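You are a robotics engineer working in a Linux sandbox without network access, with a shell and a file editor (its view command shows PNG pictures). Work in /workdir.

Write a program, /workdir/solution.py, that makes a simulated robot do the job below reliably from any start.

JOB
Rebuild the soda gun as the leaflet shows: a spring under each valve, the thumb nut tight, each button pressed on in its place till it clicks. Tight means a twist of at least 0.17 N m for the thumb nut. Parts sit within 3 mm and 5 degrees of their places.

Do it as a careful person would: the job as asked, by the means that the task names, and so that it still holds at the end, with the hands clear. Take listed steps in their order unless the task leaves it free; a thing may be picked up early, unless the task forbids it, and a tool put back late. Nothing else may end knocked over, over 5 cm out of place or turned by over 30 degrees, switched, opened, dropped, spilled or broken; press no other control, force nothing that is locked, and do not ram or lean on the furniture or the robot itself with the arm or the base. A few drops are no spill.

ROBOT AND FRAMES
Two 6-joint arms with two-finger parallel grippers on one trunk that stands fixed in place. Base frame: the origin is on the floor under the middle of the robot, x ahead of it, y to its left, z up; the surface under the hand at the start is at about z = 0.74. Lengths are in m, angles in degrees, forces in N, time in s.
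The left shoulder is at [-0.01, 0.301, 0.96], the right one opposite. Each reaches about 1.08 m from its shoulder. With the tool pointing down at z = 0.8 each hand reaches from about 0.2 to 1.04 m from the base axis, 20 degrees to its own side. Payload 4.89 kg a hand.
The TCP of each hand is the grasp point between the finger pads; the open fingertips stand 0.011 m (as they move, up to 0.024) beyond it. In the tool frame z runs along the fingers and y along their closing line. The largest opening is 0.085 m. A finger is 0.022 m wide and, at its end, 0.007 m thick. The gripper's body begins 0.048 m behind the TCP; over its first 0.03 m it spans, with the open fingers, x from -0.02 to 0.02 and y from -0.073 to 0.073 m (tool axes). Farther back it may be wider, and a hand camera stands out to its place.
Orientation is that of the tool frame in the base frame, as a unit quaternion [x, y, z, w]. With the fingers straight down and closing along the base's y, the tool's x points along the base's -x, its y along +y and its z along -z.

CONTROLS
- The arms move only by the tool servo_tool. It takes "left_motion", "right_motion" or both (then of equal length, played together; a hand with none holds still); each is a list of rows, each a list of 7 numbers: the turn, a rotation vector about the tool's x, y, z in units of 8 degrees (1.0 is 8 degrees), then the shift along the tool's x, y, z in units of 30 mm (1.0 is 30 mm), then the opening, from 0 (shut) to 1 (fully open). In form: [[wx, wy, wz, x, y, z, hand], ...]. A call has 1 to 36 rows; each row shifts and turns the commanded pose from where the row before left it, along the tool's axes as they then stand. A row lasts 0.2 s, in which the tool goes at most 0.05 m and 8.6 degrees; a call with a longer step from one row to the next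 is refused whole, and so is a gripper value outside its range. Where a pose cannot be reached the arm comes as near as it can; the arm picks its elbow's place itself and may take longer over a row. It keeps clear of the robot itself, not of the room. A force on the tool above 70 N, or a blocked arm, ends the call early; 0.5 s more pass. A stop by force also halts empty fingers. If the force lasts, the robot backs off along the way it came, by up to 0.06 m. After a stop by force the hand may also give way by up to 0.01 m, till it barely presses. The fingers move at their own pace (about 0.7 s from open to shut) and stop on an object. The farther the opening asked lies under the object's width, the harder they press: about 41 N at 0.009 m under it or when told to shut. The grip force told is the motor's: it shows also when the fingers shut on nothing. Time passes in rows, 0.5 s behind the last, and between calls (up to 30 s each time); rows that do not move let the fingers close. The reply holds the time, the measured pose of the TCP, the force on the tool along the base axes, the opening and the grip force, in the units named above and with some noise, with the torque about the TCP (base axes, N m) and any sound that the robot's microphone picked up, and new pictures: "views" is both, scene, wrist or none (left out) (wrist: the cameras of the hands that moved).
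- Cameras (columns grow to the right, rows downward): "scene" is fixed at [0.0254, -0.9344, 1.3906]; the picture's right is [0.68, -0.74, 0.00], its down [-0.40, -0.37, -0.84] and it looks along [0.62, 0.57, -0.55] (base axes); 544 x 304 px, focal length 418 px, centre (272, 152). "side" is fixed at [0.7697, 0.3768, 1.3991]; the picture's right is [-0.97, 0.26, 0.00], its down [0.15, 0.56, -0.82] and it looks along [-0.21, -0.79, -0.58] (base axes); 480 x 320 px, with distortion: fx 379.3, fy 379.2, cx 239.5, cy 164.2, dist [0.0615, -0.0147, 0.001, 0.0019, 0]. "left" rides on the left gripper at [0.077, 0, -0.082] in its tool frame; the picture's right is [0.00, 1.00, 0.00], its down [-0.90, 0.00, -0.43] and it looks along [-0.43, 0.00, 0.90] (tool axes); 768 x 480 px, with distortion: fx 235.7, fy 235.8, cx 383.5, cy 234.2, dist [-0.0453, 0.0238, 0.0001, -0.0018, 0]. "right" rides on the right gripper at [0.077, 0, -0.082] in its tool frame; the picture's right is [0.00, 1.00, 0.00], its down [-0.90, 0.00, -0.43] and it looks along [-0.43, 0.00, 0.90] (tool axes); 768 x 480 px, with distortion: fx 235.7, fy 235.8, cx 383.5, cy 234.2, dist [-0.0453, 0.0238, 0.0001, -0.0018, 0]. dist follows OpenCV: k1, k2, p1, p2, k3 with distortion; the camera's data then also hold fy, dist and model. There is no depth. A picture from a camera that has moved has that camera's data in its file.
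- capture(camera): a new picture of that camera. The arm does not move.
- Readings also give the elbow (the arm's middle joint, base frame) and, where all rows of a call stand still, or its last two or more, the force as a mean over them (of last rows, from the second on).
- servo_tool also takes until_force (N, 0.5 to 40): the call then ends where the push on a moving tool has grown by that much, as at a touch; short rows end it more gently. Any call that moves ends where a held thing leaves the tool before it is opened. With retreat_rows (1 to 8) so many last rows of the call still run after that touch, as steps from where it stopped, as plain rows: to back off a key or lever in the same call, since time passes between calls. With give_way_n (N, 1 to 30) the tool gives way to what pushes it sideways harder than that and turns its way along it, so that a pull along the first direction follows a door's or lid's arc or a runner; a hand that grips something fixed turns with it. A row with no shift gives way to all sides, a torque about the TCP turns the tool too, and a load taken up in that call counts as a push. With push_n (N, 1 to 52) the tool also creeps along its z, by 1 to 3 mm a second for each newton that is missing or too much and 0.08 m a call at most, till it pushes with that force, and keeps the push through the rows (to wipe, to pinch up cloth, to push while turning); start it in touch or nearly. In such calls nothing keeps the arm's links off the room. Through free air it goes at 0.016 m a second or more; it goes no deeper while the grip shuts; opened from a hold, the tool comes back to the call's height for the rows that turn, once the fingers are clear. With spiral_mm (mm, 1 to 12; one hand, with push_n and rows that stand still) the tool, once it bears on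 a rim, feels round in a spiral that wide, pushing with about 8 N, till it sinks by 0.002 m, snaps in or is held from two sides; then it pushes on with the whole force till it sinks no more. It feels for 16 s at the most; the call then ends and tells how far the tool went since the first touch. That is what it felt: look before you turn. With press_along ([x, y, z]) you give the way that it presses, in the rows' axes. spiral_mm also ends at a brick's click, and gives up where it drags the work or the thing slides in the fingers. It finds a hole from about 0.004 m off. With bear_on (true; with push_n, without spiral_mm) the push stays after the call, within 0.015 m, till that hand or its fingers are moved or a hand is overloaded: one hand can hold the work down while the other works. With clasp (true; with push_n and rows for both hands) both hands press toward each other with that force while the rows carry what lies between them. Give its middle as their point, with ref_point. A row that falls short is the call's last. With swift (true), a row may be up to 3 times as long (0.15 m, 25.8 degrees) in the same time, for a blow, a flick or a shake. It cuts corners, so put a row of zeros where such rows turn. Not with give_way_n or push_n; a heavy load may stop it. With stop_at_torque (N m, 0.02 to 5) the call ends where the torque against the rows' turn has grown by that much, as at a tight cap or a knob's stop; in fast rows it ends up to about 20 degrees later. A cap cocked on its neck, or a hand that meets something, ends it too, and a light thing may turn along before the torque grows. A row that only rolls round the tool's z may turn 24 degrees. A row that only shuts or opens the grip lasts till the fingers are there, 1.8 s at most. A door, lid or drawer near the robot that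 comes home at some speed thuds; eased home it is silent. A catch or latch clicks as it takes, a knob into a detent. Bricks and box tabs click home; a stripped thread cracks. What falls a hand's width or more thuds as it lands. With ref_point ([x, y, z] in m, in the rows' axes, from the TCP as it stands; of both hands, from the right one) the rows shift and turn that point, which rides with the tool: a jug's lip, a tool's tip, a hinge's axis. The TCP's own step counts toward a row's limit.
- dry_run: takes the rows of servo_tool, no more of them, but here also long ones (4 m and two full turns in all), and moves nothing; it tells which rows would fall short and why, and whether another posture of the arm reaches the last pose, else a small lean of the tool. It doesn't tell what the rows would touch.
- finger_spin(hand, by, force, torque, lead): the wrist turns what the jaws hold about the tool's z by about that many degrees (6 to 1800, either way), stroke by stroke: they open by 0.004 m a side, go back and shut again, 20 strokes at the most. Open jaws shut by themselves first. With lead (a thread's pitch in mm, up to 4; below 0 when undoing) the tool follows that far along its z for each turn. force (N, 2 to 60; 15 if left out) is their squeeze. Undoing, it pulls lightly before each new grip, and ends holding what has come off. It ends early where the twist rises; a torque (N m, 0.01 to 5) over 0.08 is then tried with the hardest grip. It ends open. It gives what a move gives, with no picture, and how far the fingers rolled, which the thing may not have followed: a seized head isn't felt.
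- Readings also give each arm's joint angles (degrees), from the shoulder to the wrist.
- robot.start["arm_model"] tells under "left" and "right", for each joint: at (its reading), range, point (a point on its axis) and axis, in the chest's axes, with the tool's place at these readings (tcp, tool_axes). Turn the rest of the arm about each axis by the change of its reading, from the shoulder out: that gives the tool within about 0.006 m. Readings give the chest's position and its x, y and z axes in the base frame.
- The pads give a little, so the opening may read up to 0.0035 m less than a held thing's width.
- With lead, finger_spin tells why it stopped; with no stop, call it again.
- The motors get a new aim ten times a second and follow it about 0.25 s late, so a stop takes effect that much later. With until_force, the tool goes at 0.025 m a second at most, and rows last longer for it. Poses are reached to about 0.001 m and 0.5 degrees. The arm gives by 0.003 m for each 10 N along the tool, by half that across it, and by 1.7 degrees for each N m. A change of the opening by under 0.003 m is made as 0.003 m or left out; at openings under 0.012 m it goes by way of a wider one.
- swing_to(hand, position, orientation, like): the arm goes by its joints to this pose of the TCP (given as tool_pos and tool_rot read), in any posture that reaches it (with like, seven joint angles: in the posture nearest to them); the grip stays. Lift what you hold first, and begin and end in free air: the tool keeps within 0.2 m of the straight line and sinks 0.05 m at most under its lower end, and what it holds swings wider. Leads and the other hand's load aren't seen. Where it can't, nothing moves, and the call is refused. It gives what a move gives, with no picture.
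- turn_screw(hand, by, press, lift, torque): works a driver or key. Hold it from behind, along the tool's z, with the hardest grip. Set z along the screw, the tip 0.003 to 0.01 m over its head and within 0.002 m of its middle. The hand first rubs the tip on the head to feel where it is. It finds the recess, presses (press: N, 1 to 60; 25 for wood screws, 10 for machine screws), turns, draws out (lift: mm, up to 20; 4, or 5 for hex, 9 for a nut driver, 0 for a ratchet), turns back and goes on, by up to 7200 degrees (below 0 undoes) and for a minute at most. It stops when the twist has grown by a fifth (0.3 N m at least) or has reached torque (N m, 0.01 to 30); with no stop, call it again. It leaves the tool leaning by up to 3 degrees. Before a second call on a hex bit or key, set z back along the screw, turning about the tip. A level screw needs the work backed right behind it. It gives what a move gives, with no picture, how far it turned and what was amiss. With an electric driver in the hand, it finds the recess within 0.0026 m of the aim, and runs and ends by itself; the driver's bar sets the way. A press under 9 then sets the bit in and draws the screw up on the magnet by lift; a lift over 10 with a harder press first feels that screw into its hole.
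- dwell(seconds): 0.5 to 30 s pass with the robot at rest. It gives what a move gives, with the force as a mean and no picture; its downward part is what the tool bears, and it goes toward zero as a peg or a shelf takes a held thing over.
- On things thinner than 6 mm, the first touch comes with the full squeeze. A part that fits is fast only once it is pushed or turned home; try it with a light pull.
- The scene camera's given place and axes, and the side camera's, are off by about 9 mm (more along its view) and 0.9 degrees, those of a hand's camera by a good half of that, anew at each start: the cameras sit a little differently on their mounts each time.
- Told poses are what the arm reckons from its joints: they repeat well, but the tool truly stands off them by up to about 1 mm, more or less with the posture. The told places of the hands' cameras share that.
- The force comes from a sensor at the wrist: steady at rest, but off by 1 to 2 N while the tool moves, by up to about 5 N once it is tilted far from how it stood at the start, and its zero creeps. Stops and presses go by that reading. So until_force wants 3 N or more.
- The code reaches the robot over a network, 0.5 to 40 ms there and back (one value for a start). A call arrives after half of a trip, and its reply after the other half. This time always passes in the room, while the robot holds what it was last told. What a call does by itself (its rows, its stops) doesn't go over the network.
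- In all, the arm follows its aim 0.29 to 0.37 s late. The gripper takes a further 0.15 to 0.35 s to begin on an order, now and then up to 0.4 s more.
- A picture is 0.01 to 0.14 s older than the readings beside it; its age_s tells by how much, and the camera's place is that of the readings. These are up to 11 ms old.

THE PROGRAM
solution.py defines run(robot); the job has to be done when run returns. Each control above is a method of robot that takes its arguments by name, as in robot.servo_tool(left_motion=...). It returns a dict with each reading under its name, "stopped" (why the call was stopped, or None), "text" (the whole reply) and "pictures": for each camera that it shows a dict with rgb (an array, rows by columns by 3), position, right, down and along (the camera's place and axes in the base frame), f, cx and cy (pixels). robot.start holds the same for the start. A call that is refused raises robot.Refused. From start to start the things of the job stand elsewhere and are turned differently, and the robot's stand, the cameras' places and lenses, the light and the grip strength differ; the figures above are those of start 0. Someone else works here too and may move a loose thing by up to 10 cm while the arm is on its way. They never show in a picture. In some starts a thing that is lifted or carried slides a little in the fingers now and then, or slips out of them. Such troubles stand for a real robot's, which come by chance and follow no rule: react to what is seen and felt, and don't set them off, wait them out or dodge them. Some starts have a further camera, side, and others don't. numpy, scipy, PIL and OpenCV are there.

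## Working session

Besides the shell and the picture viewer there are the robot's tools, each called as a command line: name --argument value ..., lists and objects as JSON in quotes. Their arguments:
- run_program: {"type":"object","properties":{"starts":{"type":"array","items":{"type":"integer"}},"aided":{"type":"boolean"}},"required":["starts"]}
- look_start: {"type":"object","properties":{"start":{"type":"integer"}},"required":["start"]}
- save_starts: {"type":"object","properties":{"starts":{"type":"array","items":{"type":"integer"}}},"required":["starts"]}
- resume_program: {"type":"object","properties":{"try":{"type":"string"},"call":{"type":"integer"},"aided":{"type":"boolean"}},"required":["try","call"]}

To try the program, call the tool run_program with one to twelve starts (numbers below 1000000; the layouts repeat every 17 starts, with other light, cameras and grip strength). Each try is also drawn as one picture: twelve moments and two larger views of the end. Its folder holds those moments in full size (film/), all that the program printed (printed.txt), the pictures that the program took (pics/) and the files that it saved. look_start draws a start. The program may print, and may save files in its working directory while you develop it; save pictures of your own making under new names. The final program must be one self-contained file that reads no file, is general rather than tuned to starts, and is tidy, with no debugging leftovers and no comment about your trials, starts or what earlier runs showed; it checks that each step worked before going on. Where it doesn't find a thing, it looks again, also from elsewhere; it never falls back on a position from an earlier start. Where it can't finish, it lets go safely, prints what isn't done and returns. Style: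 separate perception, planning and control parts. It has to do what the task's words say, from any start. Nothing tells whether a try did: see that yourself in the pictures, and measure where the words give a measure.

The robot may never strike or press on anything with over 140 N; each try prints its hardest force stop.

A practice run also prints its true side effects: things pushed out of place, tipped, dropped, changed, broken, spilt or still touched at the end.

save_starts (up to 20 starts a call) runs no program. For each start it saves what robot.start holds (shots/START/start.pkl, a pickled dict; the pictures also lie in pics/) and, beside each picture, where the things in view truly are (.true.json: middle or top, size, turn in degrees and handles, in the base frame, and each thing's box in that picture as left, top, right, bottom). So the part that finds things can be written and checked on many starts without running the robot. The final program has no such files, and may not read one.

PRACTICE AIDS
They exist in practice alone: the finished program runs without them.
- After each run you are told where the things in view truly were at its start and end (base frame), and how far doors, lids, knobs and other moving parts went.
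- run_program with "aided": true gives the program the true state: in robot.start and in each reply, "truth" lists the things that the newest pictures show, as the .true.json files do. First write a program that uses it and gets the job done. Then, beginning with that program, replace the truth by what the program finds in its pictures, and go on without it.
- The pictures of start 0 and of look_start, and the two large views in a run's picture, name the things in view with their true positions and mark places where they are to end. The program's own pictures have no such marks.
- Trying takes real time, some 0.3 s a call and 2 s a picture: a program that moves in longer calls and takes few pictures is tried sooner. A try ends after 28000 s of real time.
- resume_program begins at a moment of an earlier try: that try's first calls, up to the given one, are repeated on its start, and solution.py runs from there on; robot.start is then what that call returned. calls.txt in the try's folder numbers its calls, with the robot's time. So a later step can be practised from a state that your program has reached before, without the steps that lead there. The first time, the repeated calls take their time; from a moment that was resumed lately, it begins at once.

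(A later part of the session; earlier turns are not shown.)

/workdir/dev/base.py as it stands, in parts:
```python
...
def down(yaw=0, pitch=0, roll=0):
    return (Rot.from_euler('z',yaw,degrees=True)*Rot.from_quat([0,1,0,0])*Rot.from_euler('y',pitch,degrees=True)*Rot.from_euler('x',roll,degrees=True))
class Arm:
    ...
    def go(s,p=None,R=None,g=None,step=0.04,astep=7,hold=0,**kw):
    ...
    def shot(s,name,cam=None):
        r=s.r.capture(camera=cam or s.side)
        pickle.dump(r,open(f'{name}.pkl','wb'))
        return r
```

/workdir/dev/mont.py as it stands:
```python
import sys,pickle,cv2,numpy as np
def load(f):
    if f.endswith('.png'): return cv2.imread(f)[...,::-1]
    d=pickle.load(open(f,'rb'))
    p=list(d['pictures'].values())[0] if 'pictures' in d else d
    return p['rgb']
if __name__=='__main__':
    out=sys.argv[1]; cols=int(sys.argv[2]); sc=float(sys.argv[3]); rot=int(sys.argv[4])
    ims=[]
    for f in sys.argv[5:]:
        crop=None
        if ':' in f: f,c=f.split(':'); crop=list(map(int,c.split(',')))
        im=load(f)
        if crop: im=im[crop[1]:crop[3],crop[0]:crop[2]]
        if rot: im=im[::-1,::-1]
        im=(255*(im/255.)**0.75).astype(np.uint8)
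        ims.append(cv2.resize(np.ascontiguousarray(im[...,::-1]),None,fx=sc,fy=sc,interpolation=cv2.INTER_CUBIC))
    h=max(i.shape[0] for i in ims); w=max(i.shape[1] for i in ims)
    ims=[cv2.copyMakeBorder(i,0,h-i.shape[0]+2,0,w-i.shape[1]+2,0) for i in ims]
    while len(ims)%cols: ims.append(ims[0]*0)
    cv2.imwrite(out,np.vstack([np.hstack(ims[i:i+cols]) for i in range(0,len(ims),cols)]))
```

View /tmp/m1.png

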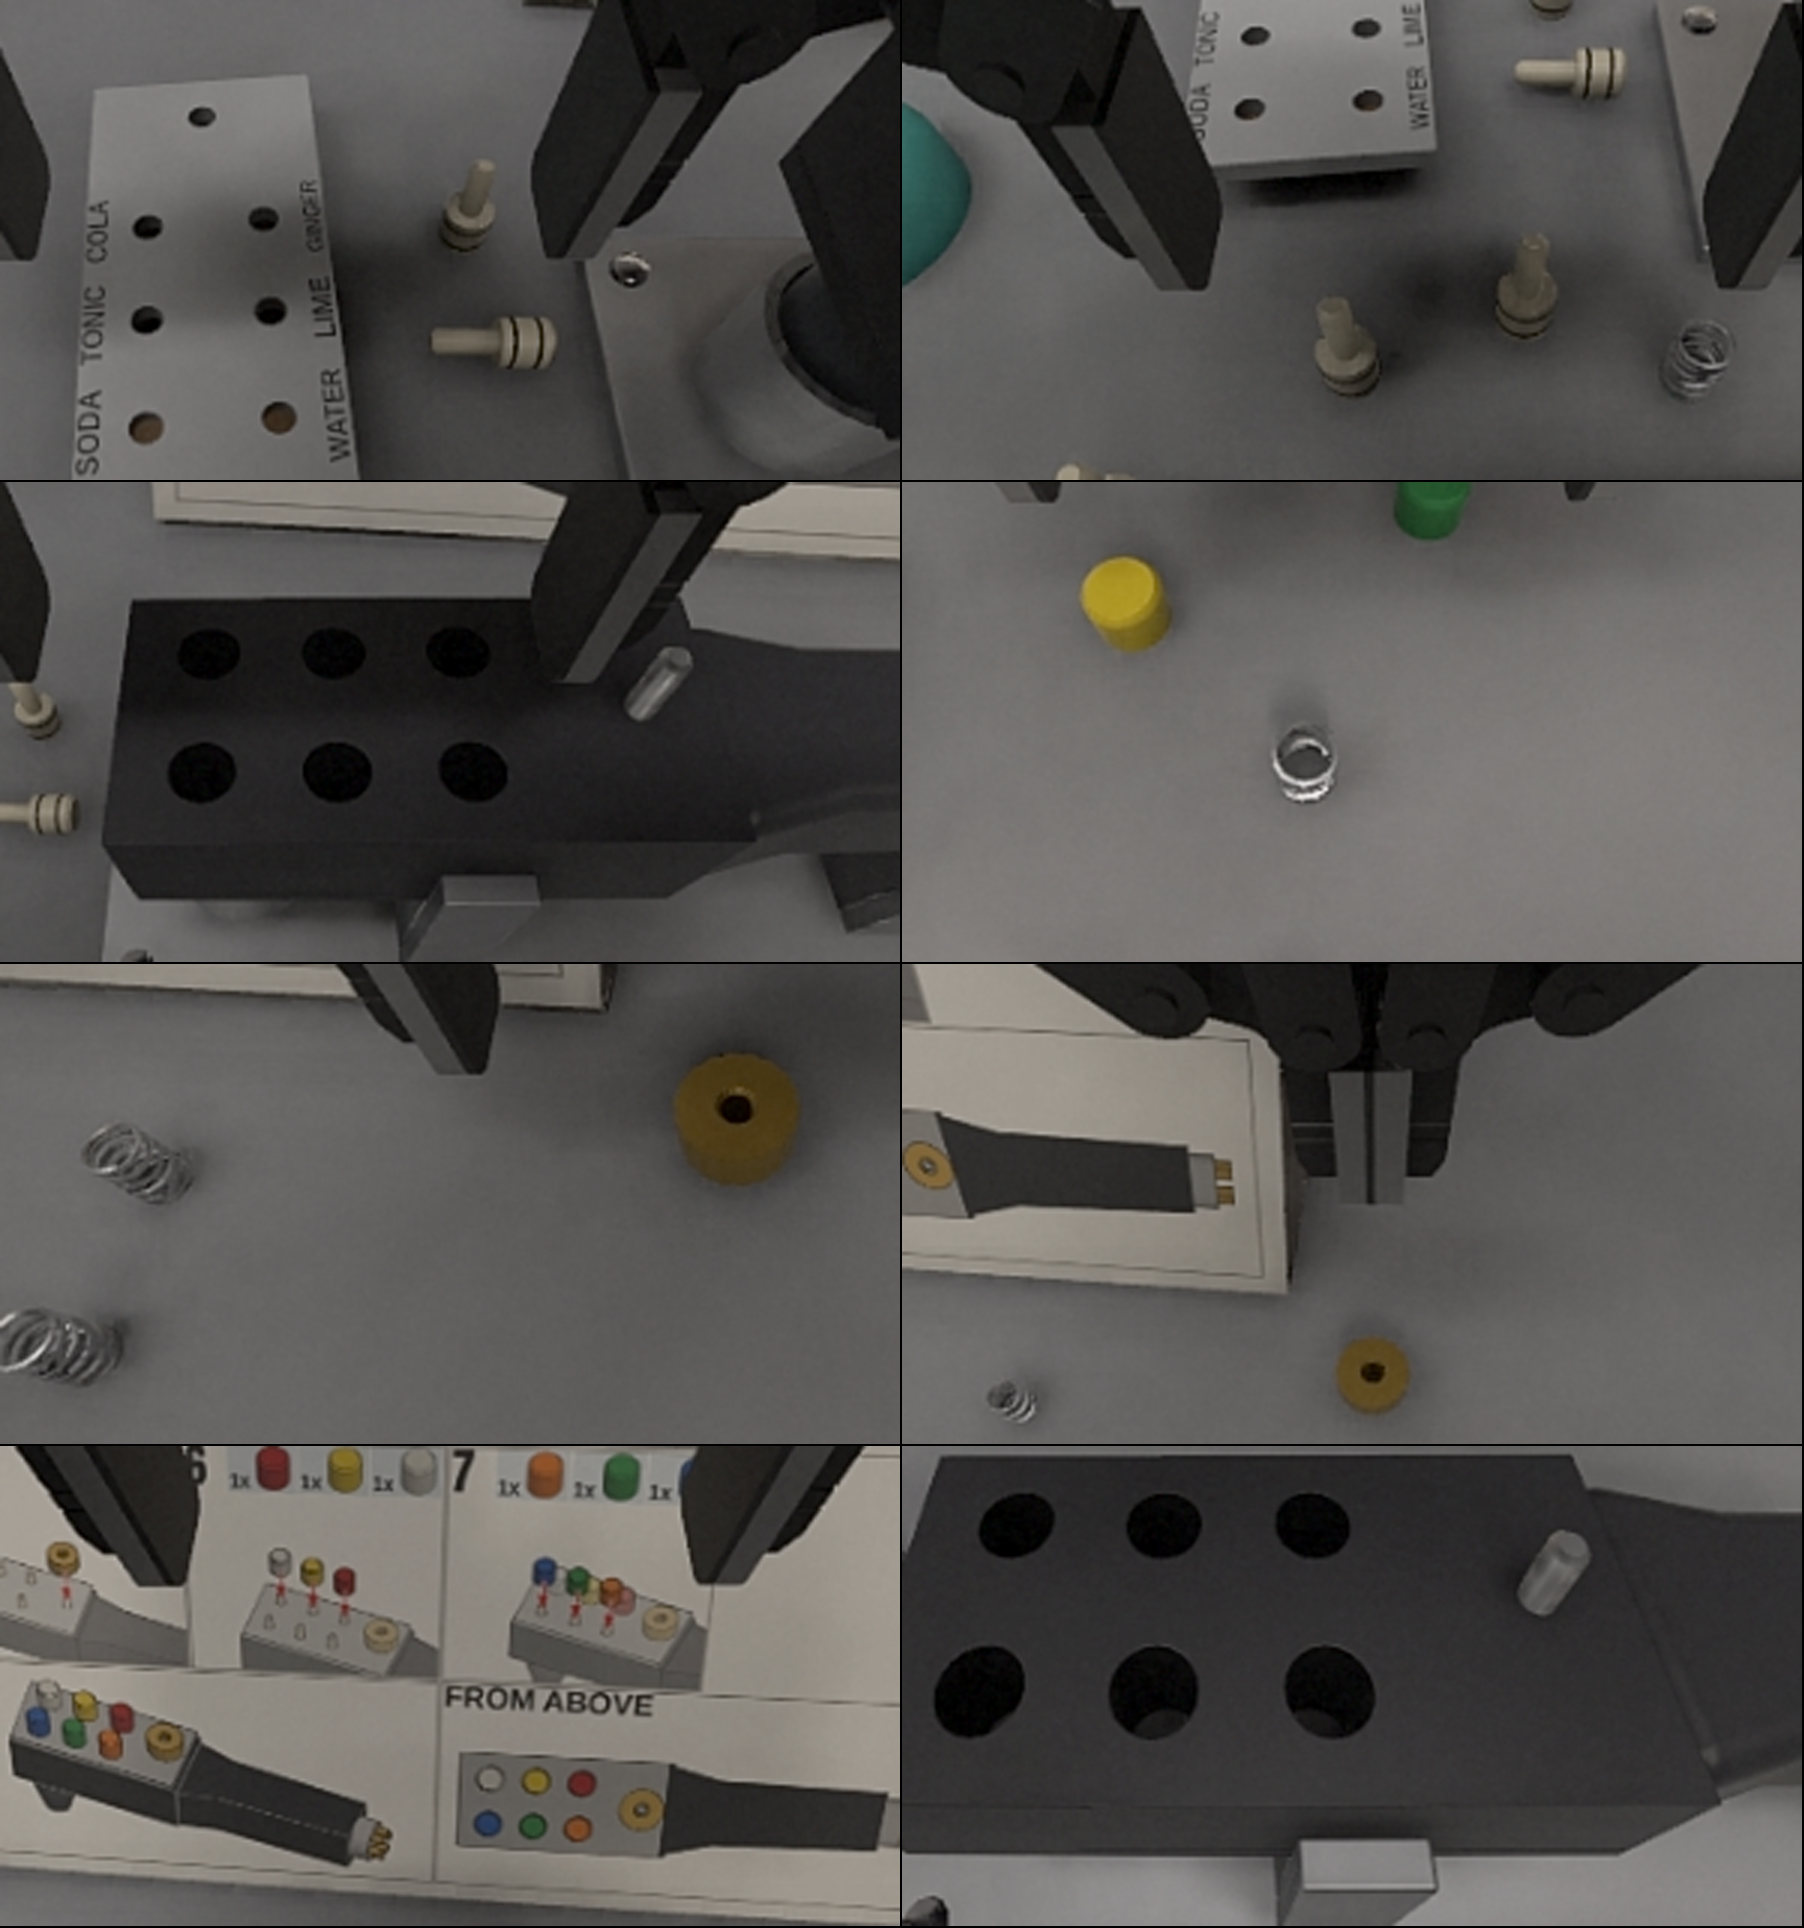

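```bash
cd /workdir; cat > dev/e2.py <<'E'
def run(robot):
    a=Arm(robot,'right'); l=Arm(robot,'left')
    l.go([0.45,0.25,1.1],down(0))
    N=np.array([0.077,0,-0.082])
    G=np.array([0.695,-0.265,0.825])
    k=0
    def view(yaw,pitch,roll,off,name):
        R=down(yaw,pitch,roll)
        a.go(G+np.array(off)-R.apply([0.077,0,0])*0.6,R,hold=2)
        r=a.shot(name); pickle.dump(a.last,open(name+'_r.pkl','wb'))
    a.go([0.6,-0.27,1.0],down(0))
    for i,(yaw,pitch,roll,off) in enumerate([(0,0,0,(0,0,.08)),(0,0,0,(0,0.04,.05)),(0,0,0,(0,-0.04,.05)),(0,0,0,(-0.05,0,.05)),(0,0,0,(0,0,.16)),
        (45,0,0,(0,0,.06)),(90,0,0,(0,0,.06)),(120,0,0,(0,0,.07)),(-45,0,0,(0,0,.06)),(-90,0,0,(0,0,.06)),(-120,0,0,(0,0,.07)),
        (0,-25,0,(0,0,.07)),(0,20,0,(0,0,.07)),(0,0,20,(0,0.03,.07)),(0,0,-20,(0,-0.03,.07))]):
        view(yaw,pitch,roll,off,f'c{i}')
    a.go([0.5,-0.33,0.95],down(0))
    a.go([0.42,-0.36,0.85],down(0))
    for w in (1,0.7,0.4,0.2,0):
        a.go([0.42,-0.36,0.775],down(0),g=w,hold=4); a.shot(f'w{int(w*10)}')
        r=a.go([0.42,-0.36,0.745],down(0),step=0.002,until_force=4)
        r=robot.dwell(seconds=0.5); print(r['right_tool_pos'],r['right_wrist_force'])
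        a.go([0.42,-0.36,0.775],down(0))
    a.go([0.45,-0.3,0.95],down(0),g=0.25)
    # side views of the hand from the left camera
    R=Rot.from_euler('z',-90,degrees=True)*down(0,-50)
    l.go([0.45,0.1,1.0],R); 
    l.go([0.45,-0.12,0.95],R); l.shot('h0')
    a.go(R=down(90)); l.shot('h1')
    a.go(g=1,hold=3); l.shot('h2')
    a.go(R=down(-90),g=0.25); l.shot('h3')
    l.go([0.45,0.1,1.0],R); 
    a.go([0.695,-0.30,0.95],down(0),g=0)
    a.go([0.695,-0.30,0.87],down(0),g=0)
    r=a.go([0.695,-0.30,0.82],down(0),step=0.002,until_force=4)
    r=robot.dwell(seconds=0.5); print(r['right_tool_pos'],r['right_wrist_force'])
    a.go([0.695,-0.30,0.95],down(0),g=0)
    print(robot.dry_run(right_motion=[[0,0,0,-11.5,8.5,6,0]]))
E
cat dev/base.py dev/e2.py > solution.py
```

```text
(no output)
```

run_program --starts '[0]'

```text
start 0: the program ran to its end; ended at 109 s after 76 calls; force stops 0; side effects: none; picture: runs/003_start0/film.png
truly, at the start (base frame, m): valve spring middle [0.536, -0.488, 0.748], turned -18.0 degrees; valve spool middle [0.441, -0.149, 0.754], turned -104.0 degrees; valve spring middle [0.614, -0.198, 0.748], turned -177.0 degrees; valve spool middle [0.63, -0.163, 0.754], turned 110.0 degrees; valve spring middle [0.561, -0.625, 0.748], turned 109.0 degrees; valve spool middle [0.582, -0.084, 0.754], turned -86.0 degrees; valve spring middle [0.717, -0.529, 0.748], turned -118.0 degrees; valve spool middle [0.739, -0.175, 0.754], turned -38.0 degrees; valve spring middle [0.484, -0.487, 0.748], turned -38.0 degrees; valve spool middle [0.704, -0.178, 0.746], turned 179.0 degrees; valve spring middle [0.756, -0.53, 0.748], turned 31.0 degrees; valve spool middle [0.615, -0.126, 0.754], turned 86.0 degrees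; button plate middle [0.719, -0.11, 0.756], turned 5.0 degrees; thumb nut middle [0.765, -0.657, 0.748], turned 96.0 degrees; white push button middle [0.399, -0.498, 0.747], turned -150.0 degrees; yellow push button middle [0.57, -0.451, 0.747], turned 4.0 degrees
truly, at the end (base frame, m): valve spring middle [0.536, -0.488, 0.748], turned -18.0 degrees; valve spool middle [0.441, -0.149, 0.754], turned -104.0 degrees; valve spring middle [0.614, -0.198, 0.748], turned -177.0 degrees; valve spool middle [0.63, -0.163, 0.754], turned 110.0 degrees; valve spring middle [0.561, -0.625, 0.748], turned 109.0 degrees; valve spool middle [0.582, -0.084, 0.754], turned -86.0 degrees; valve spring middle [0.717, -0.529, 0.748], turned -118.0 degrees; valve spool middle [0.739, -0.175, 0.754], turned -38.0 degrees; valve spring middle [0.484, -0.487, 0.748], turned -38.0 degrees; valve spool middle [0.704, -0.178, 0.746], turned 179.0 degrees; valve spring middle [0.756, -0.53, 0.748], turned 31.0 degrees; valve spool middle [0.615, -0.126, 0.754], turned 86.0 degrees; button plate middle [0.719, -0.11, 0.756], turned 5.0 degrees; thumb nut middle [0.765, -0.657, 0.748], turned 96.0 degrees; white push button middle [0.399, -0.498, 0.747], turned -150.0 degrees; yellow push button middle [0.57, -0.451, 0.747], turned 4.0 degrees
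.24 -0.25] F [0.4, -0.4, -0.4] w 0.0853 0.0 None t 85.8
right go [ 0.45 -0.3   0.95] err [ 0.3  0.6 -0.3] [-0.16  0.32 -0.  ] F [-0.3, -0.3, 0.2] w 0.0209 0.0 None t 89.1
right go [ 0.45 -0.3   0.95] err [ 0.4  0.7 -0.4] [-0.16  0.32 -0.  ] F [0.0, -0.5, 0.0] w 0.085 0.0 None t 91.2
right go [ 0.45 -0.3   0.95] err [0.2 0.7 0. ] [ 0.   -0.16  0.  ] F [-0.1, 0.2, -0.6] w 0.0212 0.0 None t 97.1
left go [0.45 0.1  1.  ] err [-0.7 -0.6 -0.4] [-0.32 -0.2  -0.3 ] F [0.9, -1.4, -0.5] w 0.0853 0.0 None t 99.0
right go [ 0.695 -0.3    0.95 ] err [-0.2  1.5 -1. ] [0.46 0.23 0.11] F [-0.9, -0.2, -0.1] w 0.0 32.4 None t 102.2
right go [ 0.695 -0.3    0.87 ] err [ 0.1  1.3 -0.6] [ 0.34  0.23 -0.34] F [0.1, 0.0, 0.1] w 0.0 32.6 None t 103.2
right go [ 0.695 -0.3    0.82 ] err [ 0.1  1.3 29.3] [ 0.34  0.23 -0.34] F [-0.6, 0.0, 0.8] w 0.0 32.3 stopped in row 13 (right hand): the force on the tool changed by as much as was asked; the commanded pose now lies on the row's line, as far along as the tool got t 106.3
clock: 106.3
left_tool_pos: [0.4498, 0.0999, 0.9996]
left_tool_rot: [0.639, 0.643, -0.298, 0.299]
left_wrist_force: [0.5, -0.9, -0.1]
left_torque: [0.08, 0.06, -0.05]
left_width: 0.0853
left_finger_force: 0.1
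left_joint angles: [0.1, -3.9, 0.0, 129.7, 126.2, 40.0, -89.3]
left_elbow: [0.0311, 0.413, 1.3841]
right_tool_pos: [0.6951, -0.2987, 0.8493]
right_tool_rot: [-0.003, 1.0, -0.003, -0.002]
right_wrist_force: [-0.6, 0.0, 0.8]
right_torque: [0.02, -0.03, 0.02]
right_width: 0.0
right_finger_force: 32.3
right_joint angles: [-1.0, 30.9, 0.0, 95.5, 126.3, 90.4, -1.3]
right_elbow: [0.278, -0.4172, 1.3249]
right joints allow a turn about the tool's z of: [170.0, -170.0]
chest position: [0.0, 0.0001, 0.9599]
chest axes: [[1.0, 0.0, 0.0], [0.0, 1.0, 0.0], [0.0, 0.0, 1.0]]
stopped in row 13 (right hand): the force on the tool changed by as much as was asked; the commanded pose now lies on the row's line, as far along as the tool got
[0.6951, -0.2987, 0.8493] [-0.4, 0.0, 0.5]
right go [ 0.695 -0.3    0.95 ] err [-0.8 -0.7 -0.2] [ 0.   -0.11  0.23] F [0.0, -0.1, -0.6] w 0.0 32.5 None t 108.6
{'stopped': None, 'text': 'right hand would fall short: row 1 (row 1: joint 3 at its end (1 is at the shoulder); short by 0.145 m and 0.0 degrees; no clear posture reaches the last pose from here)', 'right hand would fall short': 'row 1 (row 1: joint 3 at its end (1 is at the shoulder); short by 0.145 m and 0.0 degrees; no clear posture reaches the last pose from here)', 'pictures': {}}
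```

```bash
cd /workdir/runs/003_start0; grep -E '^(right go|left go|\[)' printed.txt | cut -c1-150; python3 ../../dev/mont.py /tmp/m1.png 2 1.1 1 h0.pkl h1.pkl h2.pkl h3.pkl; python3 ../../dev/mont.py /tmp/m2.png 4 0.55 1 c{0..14}.pkl
```

```text
left go [0.45 0.25 1.1 ] err [-0.7  0.   0.3] [ 0.23 -0.11  0.  ] F [0.4, -0.1, 0.1] w 0.0853 0.0 None t 2.3
right go [ 0.6  -0.27  1.  ] err [ 0.   0.7 -0.5] [0.11 0.11 0.  ] F [-0.2, -0.3, 0.1] w 0.0853 0.0 None t 4.9
right go [ 0.7412 -0.265   0.905 ] err [-0.1 -0.5 -0.8] [0.   0.11 0.  ] F [-0.5, -0.3, 0.1] w 0.0853 0.1 None t 6.9
right go [ 0.7412 -0.225   0.875 ] err [-0.4  0.1 -0.7] [0.   0.11 0.  ] F [0.2, -0.3, 0.6] w 0.0853 0.0 None t 8.4
right go [ 0.7412 -0.305   0.875 ] err [-0.6 -0.4 -0.6] [0.   0.   0.11] F [0.2, 0.4, -0.2] w 0.0853 0.0 None t 9.9
right go [ 0.6912 -0.265   0.875 ] err [-0.3  0.4 -0.7] [0. 0. 0.] F [0.1, -0.3, 0.5] w 0.0853 0.1 None t 11.4
right go [ 0.7412 -0.265   0.985 ] err [-0.2 -0.2 -1.1] [0. 0. 0.] F [-0.4, -0.3, -0.1] w 0.0853 0.1 None t 13.2
right go [ 0.7277 -0.2323  0.885 ] err [-0.4 -0.2 -0.8] [-0.19  0.17  0.33] F [-0.1, 0.2, 0.2] w 0.0853 0.1 None t 15.7
right go [ 0.695  -0.2188  0.885 ] err [-0.9 -0.1 -0.9] [-0.08 -0.08 -0.  ] F [-0.1, -0.5, -0.1] w 0.0853 0.0 None t 18.2
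right go [ 0.6719 -0.225   0.895 ] err [ 0.  -0.2 -0.8] [-0.06 -0.1   0.1 ] F [0.4, 0.7, 0.0] w 0.0853 0.0 None t 20.3
right go [ 0.7277 -0.2977  0.885 ] err [-0.3 -0.3  0.1] [-0.11  0.04  0.03] F [0.0, -0.1, 0.1] w 0.0853 0.1 None t 26.2
right go [ 0.695  -0.3112  0.885 ] err [-0.5  0.   0.1] [-0.16 -0.   -0.08] F [0.4, -0.2, 0.3] w 0.0853 0.0 None t 28.7
right go [ 0.6719 -0.305   0.895 ] err [ 0.3 -0.2 -0.3] [ 0.11 -0.2  -0.  ] F [-0.1, -0.4, -0.1] w 0.0853 0.1 None t 30.8
right go [ 0.7369 -0.265   0.9145] err [-0.4 -0.2 -0. ] [ 0.2   0.04 -0.16] F [-0.1, -1.0, -0.3] w 0.0853 0.0 None t 35.5
right go [ 0.7384 -0.265   0.8792] err [-0.8 -0.6 -0.5] [ 0.13  0.04 -0.09] F [0.6, -0.2, 0.2] w 0.0853 0.1 None t 38.0
right go [ 0.7412 -0.235   0.895 ] err [-0.2  0.   0.3] [-0.08  0.07 -0.25] F [-0.9, 0.5, -0.4] w 0.0853 0.0 None t 40.0
right go [ 0.7412 -0.295   0.895 ] err [ 0.4 -0.1  0.5] [-0.15 -0.11 -0.02] F [0.9, -0.7, 0.6] w 0.0853 0.1 None t 42.3
right go [ 0.5  -0.33  0.95] err [-0.5 -0.3 -0.8] [ 0.   -0.23  0.23] F [0.4, 0.4, 0.0] w 0.0853 0.1 None t 44.4
right go [ 0.42 -0.36  0.85] err [-0.7  0.   0.3] [ 0.   -0.11  0.11] F [0.2, 0.2, 0.7] w 0.0853 0.1 None t 45.9
right go [ 0.42  -0.36   0.775] err [-0.3 -0.1  0.2] [0.11 0.   0.11] F [0.4, -0.7, 0.5] w 0.0853 0.0 None t 47.7
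right go [ 0.42  -0.36   0.745] err [-0.7 -0.4  5.7] [0.11 0.   0.11] F [0.3, -0.6, 0.6] w 0.0853 0.2 stopped in row 15 (right hand): the force on the
[0.4193, -0.3604, 0.7507] [0.2, -0.4, 0.3]
right go [ 0.42  -0.36   0.775] err [-0.2  0.2 -0.5] [ 0.11 -0.11  0.11] F [-0.5, -0.1, -0.5] w 0.0853 0.0 None t 53.2
right go [ 0.42  -0.36   0.775] err [-0.2  0.3 -0.3] [ 0.11  0.   -0.34] F [-0.2, -0.1, -0.6] w 0.059 0.1 None t 55.4
right go [ 0.42  -0.36   0.745] err [ 0.2  0.2 13.8] [ 0.11  0.   -0.34] F [-0.2, -0.1, 0.7] w 0.059 0.6 stopped in row 11 (right hand): the force on 
[0.4201, -0.3597, 0.7588] [-0.2, -0.6, 0.7]
right go [ 0.42  -0.36   0.775] err [-0.5  0.6  0. ] [-0.23  0.11  0.11] F [-0.2, -0.1, -0.2] w 0.059 0.0 None t 60.1
right go [ 0.42  -0.36   0.775] err [ 0.3 -0.2  0.1] [-0.23  0.11  0.11] F [-0.2, -0.2, 0.0] w 0.0346 0.0 None t 62.1
right go [ 0.42  -0.36   0.745] err [ 0.8 -0.2 17.9] [-0.23  0.11  0.11] F [0.1, 0.0, 1.0] w 0.0346 0.0 stopped in row 8 (right hand): the force on th
[0.4208, -0.3602, 0.7629] [0.1, 0.1, 1.3]
right go [ 0.42  -0.36   0.775] err [-1.6  0.2 -0.2] [-0.23  0.11  0.11] F [0.3, -0.6, -0.6] w 0.0346 0.0 None t 66.3
right go [ 0.42  -0.36   0.775] err [-1.6  0.3 -0.2] [ 0.11 -0.34  0.11] F [-0.1, -0.3, -0.3] w 0.0173 0.0 None t 68.3
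right go [ 0.42  -0.36   0.745] err [-1.2  0.1 19.1] [ 0.11 -0.23  0.11] F [0.0, 0.1, 0.7] w 0.0173 0.1 stopped in row 8 (right hand): the force on th
[0.4188, -0.3598, 0.7642] [-0.3, 0.2, 0.5]
right go [ 0.42  -0.36   0.775] err [-0.5  0.5 -0.1] [-0.34  0.11  0.11] F [0.1, -0.1, -0.4] w 0.0173 0.0 None t 72.3
right go [ 0.42  -0.36   0.775] err [-0.3  0.3  0. ] [-0.34  0.11  0.11] F [0.1, 0.4, -0.5] w 0.0 30.9 None t 74.6
right go [ 0.42  -0.36   0.745] err [ 0.2  0.3 18.6] [-0.34  0.11  0.11] F [0.5, 0.1, 0.6] w 0.0 30.5 stopped in row 8 (right hand): the force on the 
[0.4202, -0.3597, 0.7636] [0.6, 0.4, 0.6]
right go [ 0.42  -0.36   0.775] err [-0.1  0.3  0. ] [0.46 0.11 0.11] F [0.0, -0.2, -0.6] w 0.0 30.9 None t 78.7
right go [ 0.45 -0.3   0.95] err [-0.1  0.9 -0.4] [0.57 0.11 0.11] F [0.2, 0.3, -0.5] w 0.0209 0.1 None t 80.4
left go [0.45 0.1  1.  ] err [-0.2 -0.8 -0.5] [-0.1  -0.05 -0.22] F [1.0, -0.4, -0.6] w 0.0853 0.2 None t 84.0
left go [ 0.45 -0.12  0.95] err [-1.1  0.1 -0.4] [-0.03  0.24 -0.25] F [0.4, -0.4, -0.4] w 0.0853 0.0 None t 85.8
right go [ 0.45 -0.3   0.95] err [ 0.3  0.6 -0.3] [-0.16  0.32 -0.  ] F [-0.3, -0.3, 0.2] w 0.0209 0.0 None t 89.1
right go [ 0.45 -0.3   0.95] err [ 0.4  0.7 -0.4] [-0.16  0.32 -0.  ] F [0.0, -0.5, 0.0] w 0.085 0.0 None t 91.2
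right go [ 0.45 -0.3   0.95] err [0.2 0.7 0. ] [ 0.   -0.16  0.  ] F [-0.1, 0.2, -0.6] w 0.0212 0.0 None t 97.1
left go [0.45 0.1  1.  ] err [-0.7 -0.6 -0.4] [-0.32 -0.2  -0.3 ] F [0.9, -1.4, -0.5] w 0.0853 0.0 None t 99.0
right go [ 0.695 -0.3    0.95 ] err [-0.2  1.5 -1. ] [0.46 0.23 0.11] F [-0.9, -0.2, -0.1] w 0.0 32.4 None t 102.2
right go [ 0.695 -0.3    0.87 ] err [ 0.1  1.3 -0.6] [ 0.34  0.23 -0.34] F [0.1, 0.0, 0.1] w 0.0 32.6 None t 103.2
right go [ 0.695 -0.3    0.82 ] err [ 0.1  1.3 29.3] [ 0.34  0.23 -0.34] F [-0.6, 0.0, 0.8] w 0.0 32.3 stopped in row 13 (right hand): the force on th
[0.6951, -0.2987, 0.8493] [-0.4, 0.0, 0.5]
right go [ 0.695 -0.3    0.95 ] err [-0.8 -0.7 -0.2] [ 0.   -0.11  0.23] F [0.0, -0.1, -0.6] w 0.0 32.5 None t 108.6
```

View /tmp/m1.png

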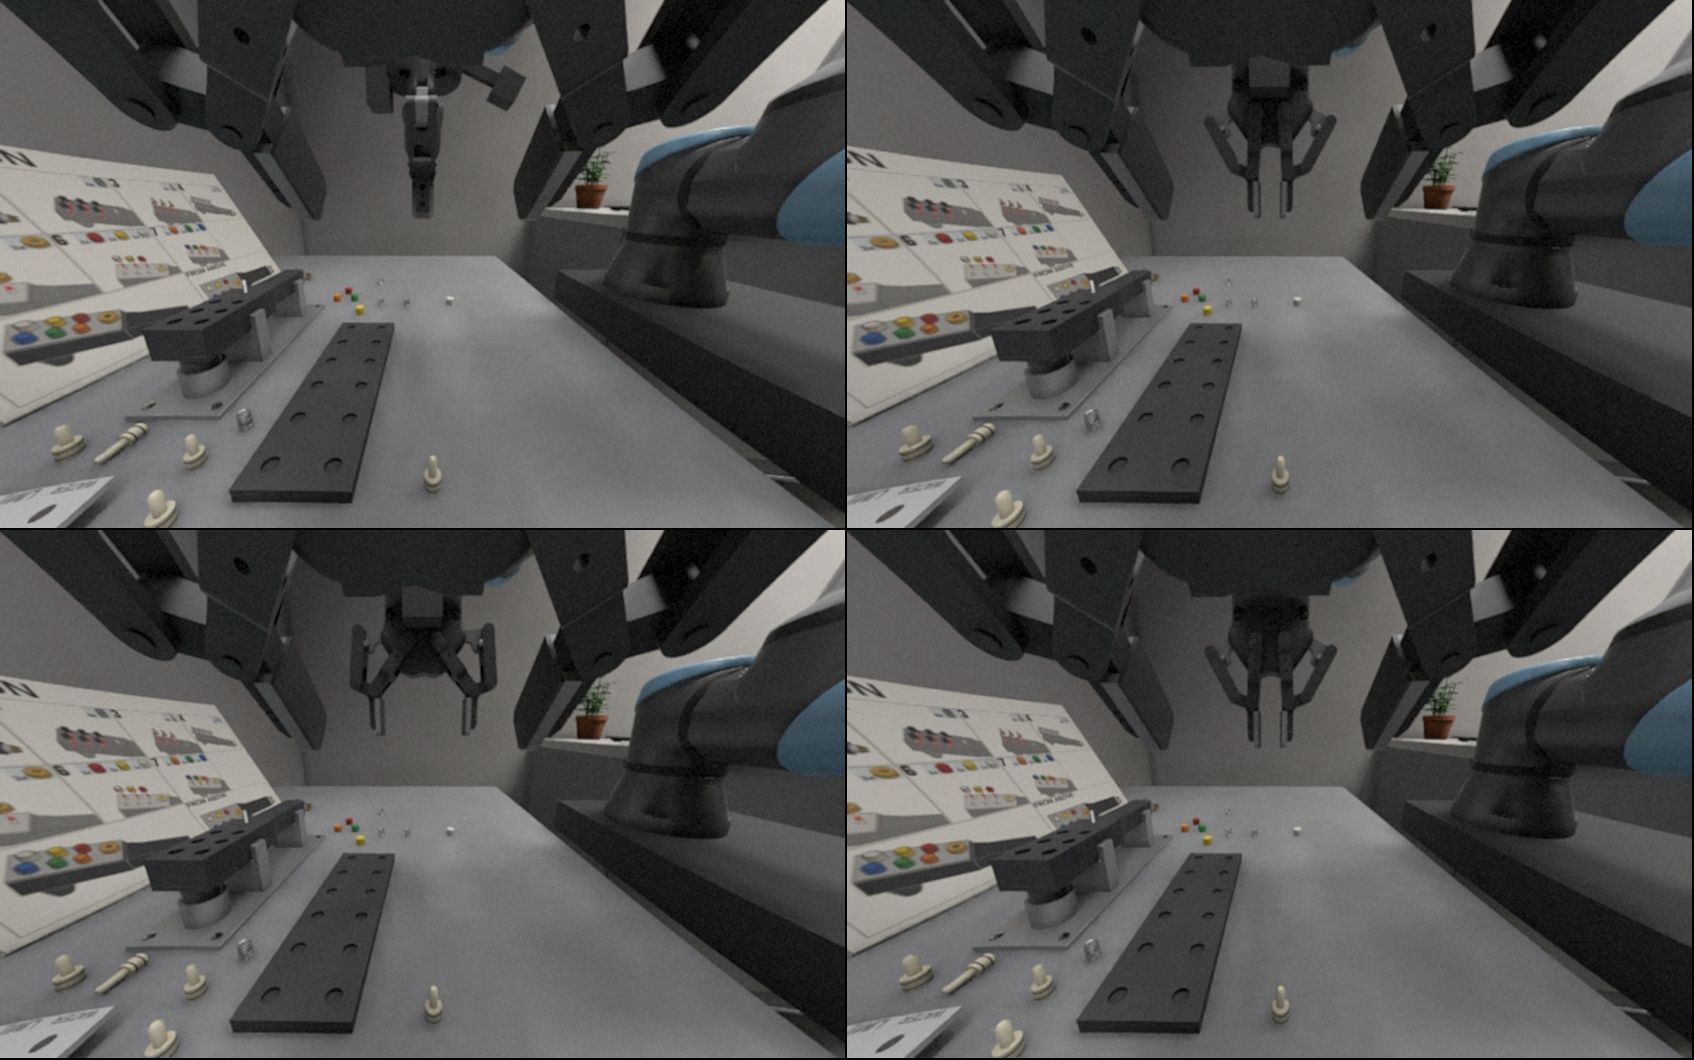

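View /tmp/m2.png

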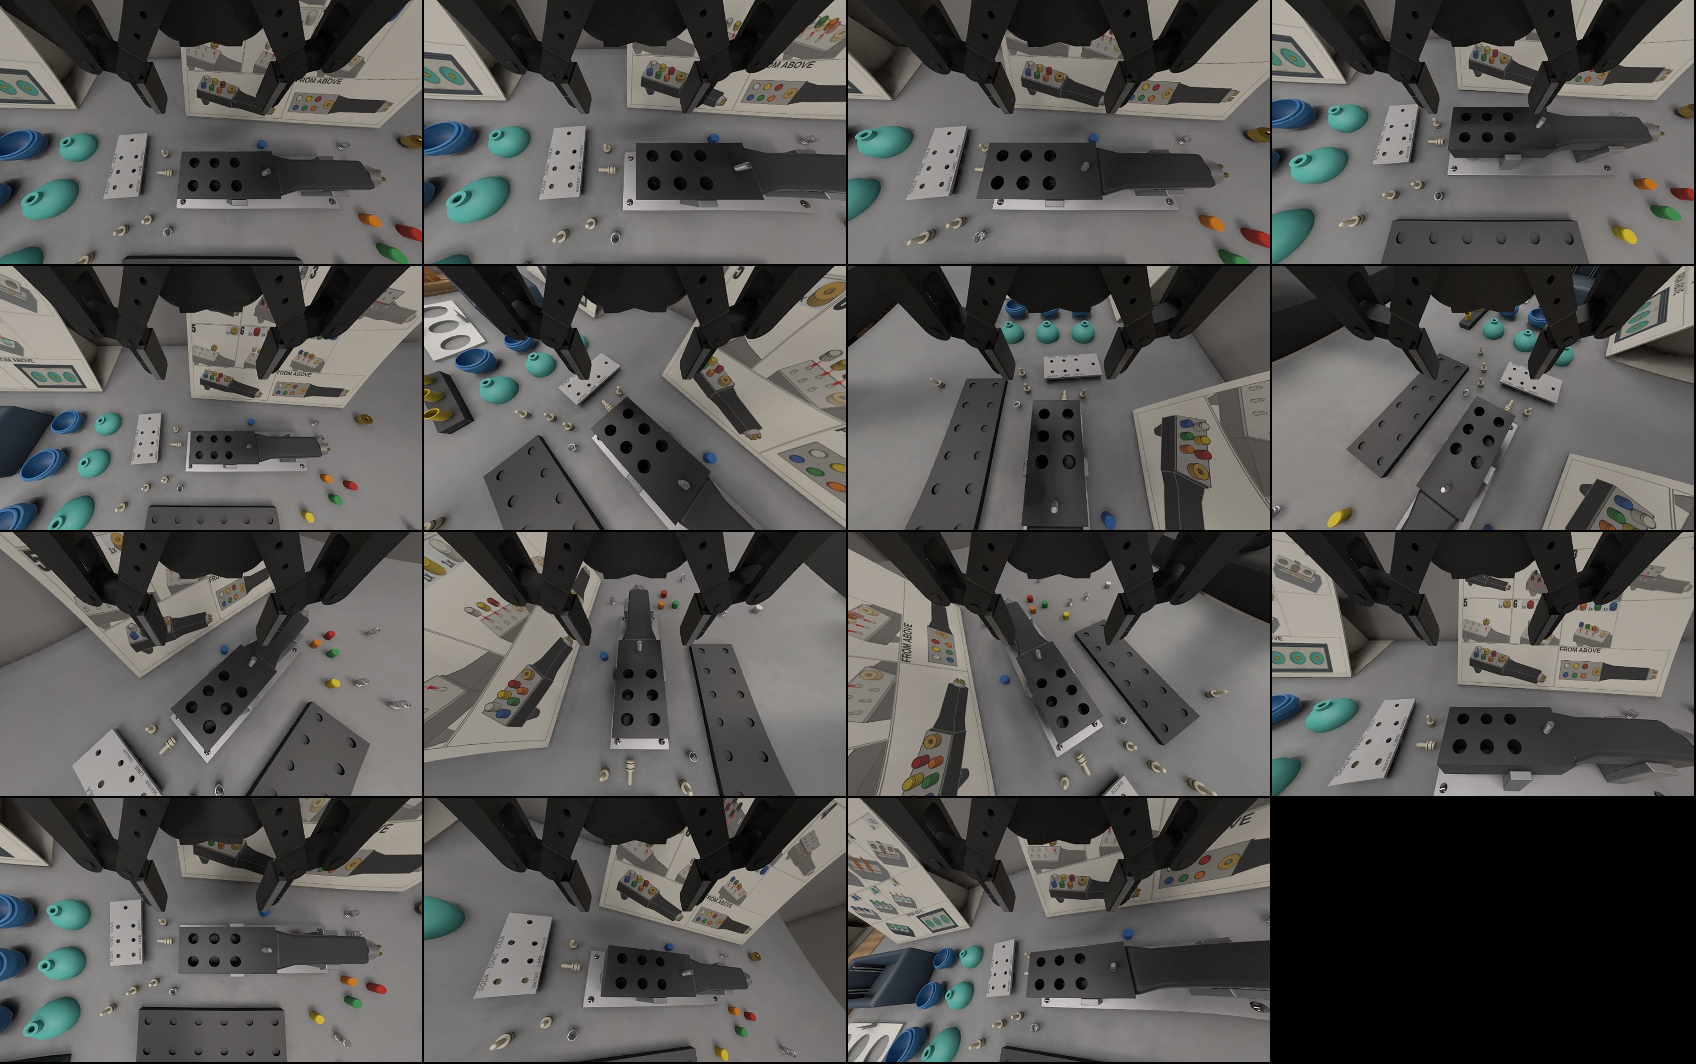

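```bash
cd /workdir; cat > dev/cam0.py <<'E'
import numpy as np, cv2, pickle
from scipy.spatial.transform import Rotation as Rot
from scipy.optimize import least_squares
from scipy import ndimage as ndi
np.set_printoptions(precision=4,suppress=True,linewidth=200)
class V:
    def __init__(s,p,corr=np.zeros(6)):
        s.pic=p; s.rgb=p['rgb']; s.gray=p['rgb'].astype(np.float32).mean(2)
        R=np.array([p['right'],p['down'],p['along']]).T; u,_,vt=np.linalg.svd(R); s.R0=u@vt; s.p0=np.array(p['position'])
        s.set(corr)
    def set(s,c):
        s.R=s.R0@Rot.from_rotvec(c[:3]).as_matrix(); s.p=s.p0+s.R0@c[3:6]; return s
    def proj(s,X):
        q=(np.asarray(X)-s.p)@s.R; x=q[...,0]/q[...,2]; y=q[...,1]/q[...,2]
        k1,k2,p1,p2,k3=s.pic['dist']; r=x*x+y*y; a=1+k1*r+k2*r*r
        return np.stack([s.pic['f']*(x*a+2*p1*x*y+p2*(r+2*x*x))+s.pic['cx'],s.pic['fy']*(y*a+p1*(r+2*y*y)+2*p2*x*y)+s.pic['cy']],-1)
    def ray(s,uv):
        K=np.array([[s.pic['f'],0,s.pic['cx']],[0,s.pic['fy'],s.pic['cy']],[0,0,1]])
        n=cv2.undistortPointsIter(np.asarray(uv,float).reshape(-1,1,2),K,np.array(s.pic['dist']),None,None,(3,50,1e-9)).reshape(-1,2)
        return np.c_[n,np.ones(len(n))]@s.R.T
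    def onz(s,uv,z):
        d=s.ray(uv); return s.p+d*((z-s.p[2])/d[:,2])[:,None]
    def samp(s,X,img=None):
        uv=s.proj(X).astype(np.float32); return cv2.remap(s.gray if img is None else img,uv[...,0],uv[...,1],cv2.INTER_CUBIC)
    def ortho(s,c,half,z,res,img=None):
        hx,hy=(half,half) if np.isscalar(half) else half
        X,Y=np.meshgrid(c[0]-np.arange(-hx,hx,res),c[1]-np.arange(-hy,hy,res),indexing='ij')
        return s.samp(np.stack([X,Y,X*0+z],-1),img),X,Y
def load(f,side='right'): return V(pickle.load(open(f,'rb'))['pictures'][side])
def circle(v,c,r0,sign=1,w=0.002):
    c=np.array(c,float); th=np.linspace(0,2*np.pi,48,endpoint=False); u=np.c_[np.cos(th),np.sin(th),th*0]
    for it in range(3):
        rs=np.arange(r0-w,r0+w,0.0001)
        P=v.samp(c+rs[None,:,None]*u[:,None,:]); g=sign*ndi.gaussian_filter1d(P,3,axis=1,order=1,mode='nearest')
        k=g.argmax(1); r=rs[k]
        f=least_squares(lambda q:q[0]*u[:,0]+q[1]*u[:,1]+q[2]-r,[0,0,r0],loss='soft_l1',f_scale=1e-4)
        c[:2]+=f.x[:2]; r0=f.x[2]; w=0.0012
    return c,r0
E
cat > /tmp/d.py <<'E'
import sys; sys.path.insert(0,'/workdir/dev')
from cam0 import *
vs=[load(f'/workdir/runs/003_start0/c{i}.pkl') for i in range(15)]
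obs=[]
for v in vs:
    o,X,Y=v.ortho((0.695,-0.25),0.06,0.8255,0.0005)
    o=np.log(ndi.gaussian_filter(o,1).clip(0)+8)
    rr=np.hypot(*np.mgrid[-20:21,-20:21])*.0005; k=((rr>.0075)&(rr<.0095))*1.; k/=k.sum(); k-=(rr<.006)/(rr<.006).sum()
    s=cv2.filter2D(o,-1,k); m=(s==ndi.maximum_filter(s,25)); ij=np.argwhere(m); ij=ij[np.argsort(-s[m])][:6]
    P=np.array([[X[i,j],Y[i,j],0.8255] for i,j in ij]); P=P[np.argsort((P[:,0]>P[:,0].mean())+P[:,1])]
    C=[circle(v,p,0.007) for p in P]
    print(np.array([c[0][:2] for c in C]).ravel(),np.mean([c[1] for c in C]))
    obs.append(v.proj(np.array([c[0] for c in C])))
pickle.dump(obs,open('/tmp/obs.pkl','wb'))
P0=np.array([c[0] for c in C])
def res(q,use):
    return np.concatenate([(vs[i].set(q[:6]).proj(q[6:].reshape(6,3))-obs[i]).ravel() for i in use])
for use in (range(15),range(11),[0,3,6,9,11],[4,6,9,12]):
    f=least_squares(res,np.r_[np.zeros(6),P0.ravel()],args=(use,),x_scale=1e-3)
    print(np.degrees(f.x[:3]),f.x[3:6]*1000,'tool',vs[0].R0@f.x[3:6]*1000); print(f.x[6:].reshape(6,3).T); print(res(f.x,range(15)).reshape(-1,6,2).mean(1).T.round(2), f.fun.std())
E
python3 /tmp/d.py
```

```text
[ 0.6768 -0.2943  0.6768 -0.2692  0.6768 -0.244   0.7038 -0.2943  0.7037 -0.2692  0.7037 -0.2441] 0.006395954952526356
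[ 0.6768 -0.2926  0.6768 -0.2675  0.6768 -0.2425  0.7037 -0.2926  0.7037 -0.2675  0.7037 -0.2425] 0.006346899269004704
[ 0.6771 -0.2954  0.677  -0.2705  0.677  -0.2457  0.7039 -0.2954  0.7038 -0.2706  0.7037 -0.2457] 0.0063455345868517294
[ 0.6747 -0.2938  0.6746 -0.2689  0.6746 -0.244   0.7014 -0.2939  0.7013 -0.2689  0.7012 -0.2441] 0.00626469361939104
[ 0.6766 -0.2953  0.6767 -0.2698  0.6766 -0.2445  0.704  -0.2952  0.7039 -0.2698  0.7039 -0.2445] 0.006433971805646876
[ 0.6774 -0.295   0.6774 -0.2699  0.6774 -0.245   0.7044 -0.295   0.7043 -0.27    0.7043 -0.2451] 0.006376217997247386
[ 0.6785 -0.2949  0.6785 -0.2699  0.6786 -0.245   0.6851 -0.2005  0.7055 -0.27    0.7055 -0.245 ] 0.006352727058329121
[ 0.6795 -0.2945  0.6794 -0.2696  0.6794 -0.2444  0.7065 -0.2944  0.7064 -0.2695  0.7064 -0.2444] 0.006433746266454199
[ 0.6359 -0.2024  0.6481 -0.1905  0.677  -0.2929  0.677  -0.2679  0.677  -0.2429  0.7039 -0.2429] 0.005277026517132224
[ 0.6777 -0.2921  0.6778 -0.2671  0.6778 -0.2422  0.7046 -0.292   0.7046 -0.267   0.7047 -0.2422] 0.006387338336750133
[ 0.6784 -0.2921  0.6784 -0.2671  0.6784 -0.242   0.7053 -0.292   0.7054 -0.2671  0.7476 -0.1906] 0.005839759911698921
[ 0.6778 -0.2938  0.6778 -0.2688  0.6778 -0.2438  0.7046 -0.2939  0.7046 -0.2689  0.7045 -0.244 ] 0.006322595740416113
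[ 0.6763 -0.2943  0.6763 -0.2691  0.6762 -0.244   0.7034 -0.2942  0.7033 -0.269   0.7033 -0.244 ] 0.006460926269220481
[ 0.677  -0.294   0.677  -0.2687  0.6771 -0.2435  0.7041 -0.294   0.7041 -0.2687  0.7041 -0.2436] 0.006379069668148368
[ 0.6765 -0.2943  0.6765 -0.2693  0.6764 -0.2443  0.7034 -0.2944  0.7033 -0.2693  0.7033 -0.2444] 0.006362826689423735
[-5.8523  1.4346 -0.6703] [ 0.3947 -9.8755 -8.1701] tool [-12.4236   0.3928   3.1513]
[[ 0.677   0.6771  0.6782  0.6993  0.7052  0.7198]
 [-0.2866 -0.2588 -0.2461 -0.2813 -0.2644 -0.2293]
 [ 0.8115  0.8149  0.8364  0.8462  0.8266  0.8011]]
[[  4.93   6.81   4.86   4.02   2.9    1.82 -12.43 -11.88  -6.72  -3.09 -12.1    6.79   4.37   4.47   4.17]
 [ -5.47  -2.76  -0.62  -5.78 -12.12   4.78 -17.17   3.15  62.21 -15.87   8.2   -4.18  -4.79  -4.75  -5.28]] 25.88565603166452
[-5.7307  2.0871 -1.9714] [-1.3764 -9.4684 -5.5243] tool [-10.9215  -1.3805   0.9373]
[[ 0.6752  0.6752  0.6782  0.6981  0.7041  0.7207]
 [-0.2854 -0.2568 -0.2494 -0.2787 -0.2643 -0.2265]
 [ 0.8013  0.8077  0.8411  0.8513  0.8261  0.794 ]]
[[  7.52   8.62   8.49   4.69   4.8    5.22  -9.84 -10.43  -5.25  -2.87 -12.37  11.38   5.99   7.66   6.12]
 [ -7.99  -7.5   -1.63  -7.47 -13.91   3.56 -16.93   3.72  58.88 -18.76   6.03  -9.23  -6.23  -7.32  -7.9 ]] 29.431714544764638
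[-20.2826  -6.4596  -5.0607] [ 18.3509 -64.9406  11.6493] tool [-53.6982  18.2743 -38.3706]
[[ 0.6806  0.6791  0.6781  0.6848  0.7082  0.7071]
 [-0.2972 -0.2694 -0.2427 -0.2743 -0.2688 -0.2406]
 [ 0.8007  0.7999  0.7995  0.8394  0.8031  0.8027]]
[[  6.53   2.25   1.86   0.22  17.91   3.17  -4.2    1.22 -10.81  -4.44  -7.62   1.91   3.67  13.43  -3.04]
 [ -0.32  11.66  23.75  -0.92 -31.87  15.61  -5.44  13.2   80.38   5.97  26.66   0.99   7.34   2.02   2.38]] 11.735949056935842
[-1.7519 -4.3977 11.6016] [ 6.8773 -0.6945 -7.9176] tool [-4.0228  6.8844  6.8477]
[[ 0.6717  0.6773  0.6831  0.6963  0.705   0.7108]
 [-0.2907 -0.2651 -0.2394 -0.2653 -0.2712 -0.2453]
 [ 0.8278  0.8262  0.8255  0.9127  0.8253  0.8248]]
[[  3.25  -4.27  18.66  22.48   1.25   4.    -6.52  -4.55  -9.74  -4.02 -10.92  -4.86   9.29 -11.26  17.2 ]
 [  6.82  30.92  -4.93  17.85   0.13  16.71  -3.7   17.66  79.96   5.93  30.3   21.69  -2.38  10.86   2.13]] 9.383280283708519
```

save_starts --starts '[17,18,23,34,1706,500004]'

```text
shots/17: start.pkl, pics/000_scene.true.json, pics/000_right.true.json, pics/000_left.true.json, pics/000_side.true.json
shots/18: start.pkl, pics/000_scene.true.json, pics/000_right.true.json, pics/000_left.true.json, pics/000_side.true.json
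shots/23: start.pkl, pics/000_scene.true.json, pics/000_right.true.json, pics/000_left.true.json, pics/000_side.true.json
shots/34: start.pkl, pics/000_scene.true.json, pics/000_right.true.json, pics/000_left.true.json, pics/000_side.true.json
shots/1706: start.pkl, pics/000_scene.true.json, pics/000_right.true.json, pics/000_left.true.json, pics/000_side.true.json
shots/500004: start.pkl, pics/000_scene.true.json, pics/000_right.true.json, pics/000_left.true.json, pics/000_side.true.json
```

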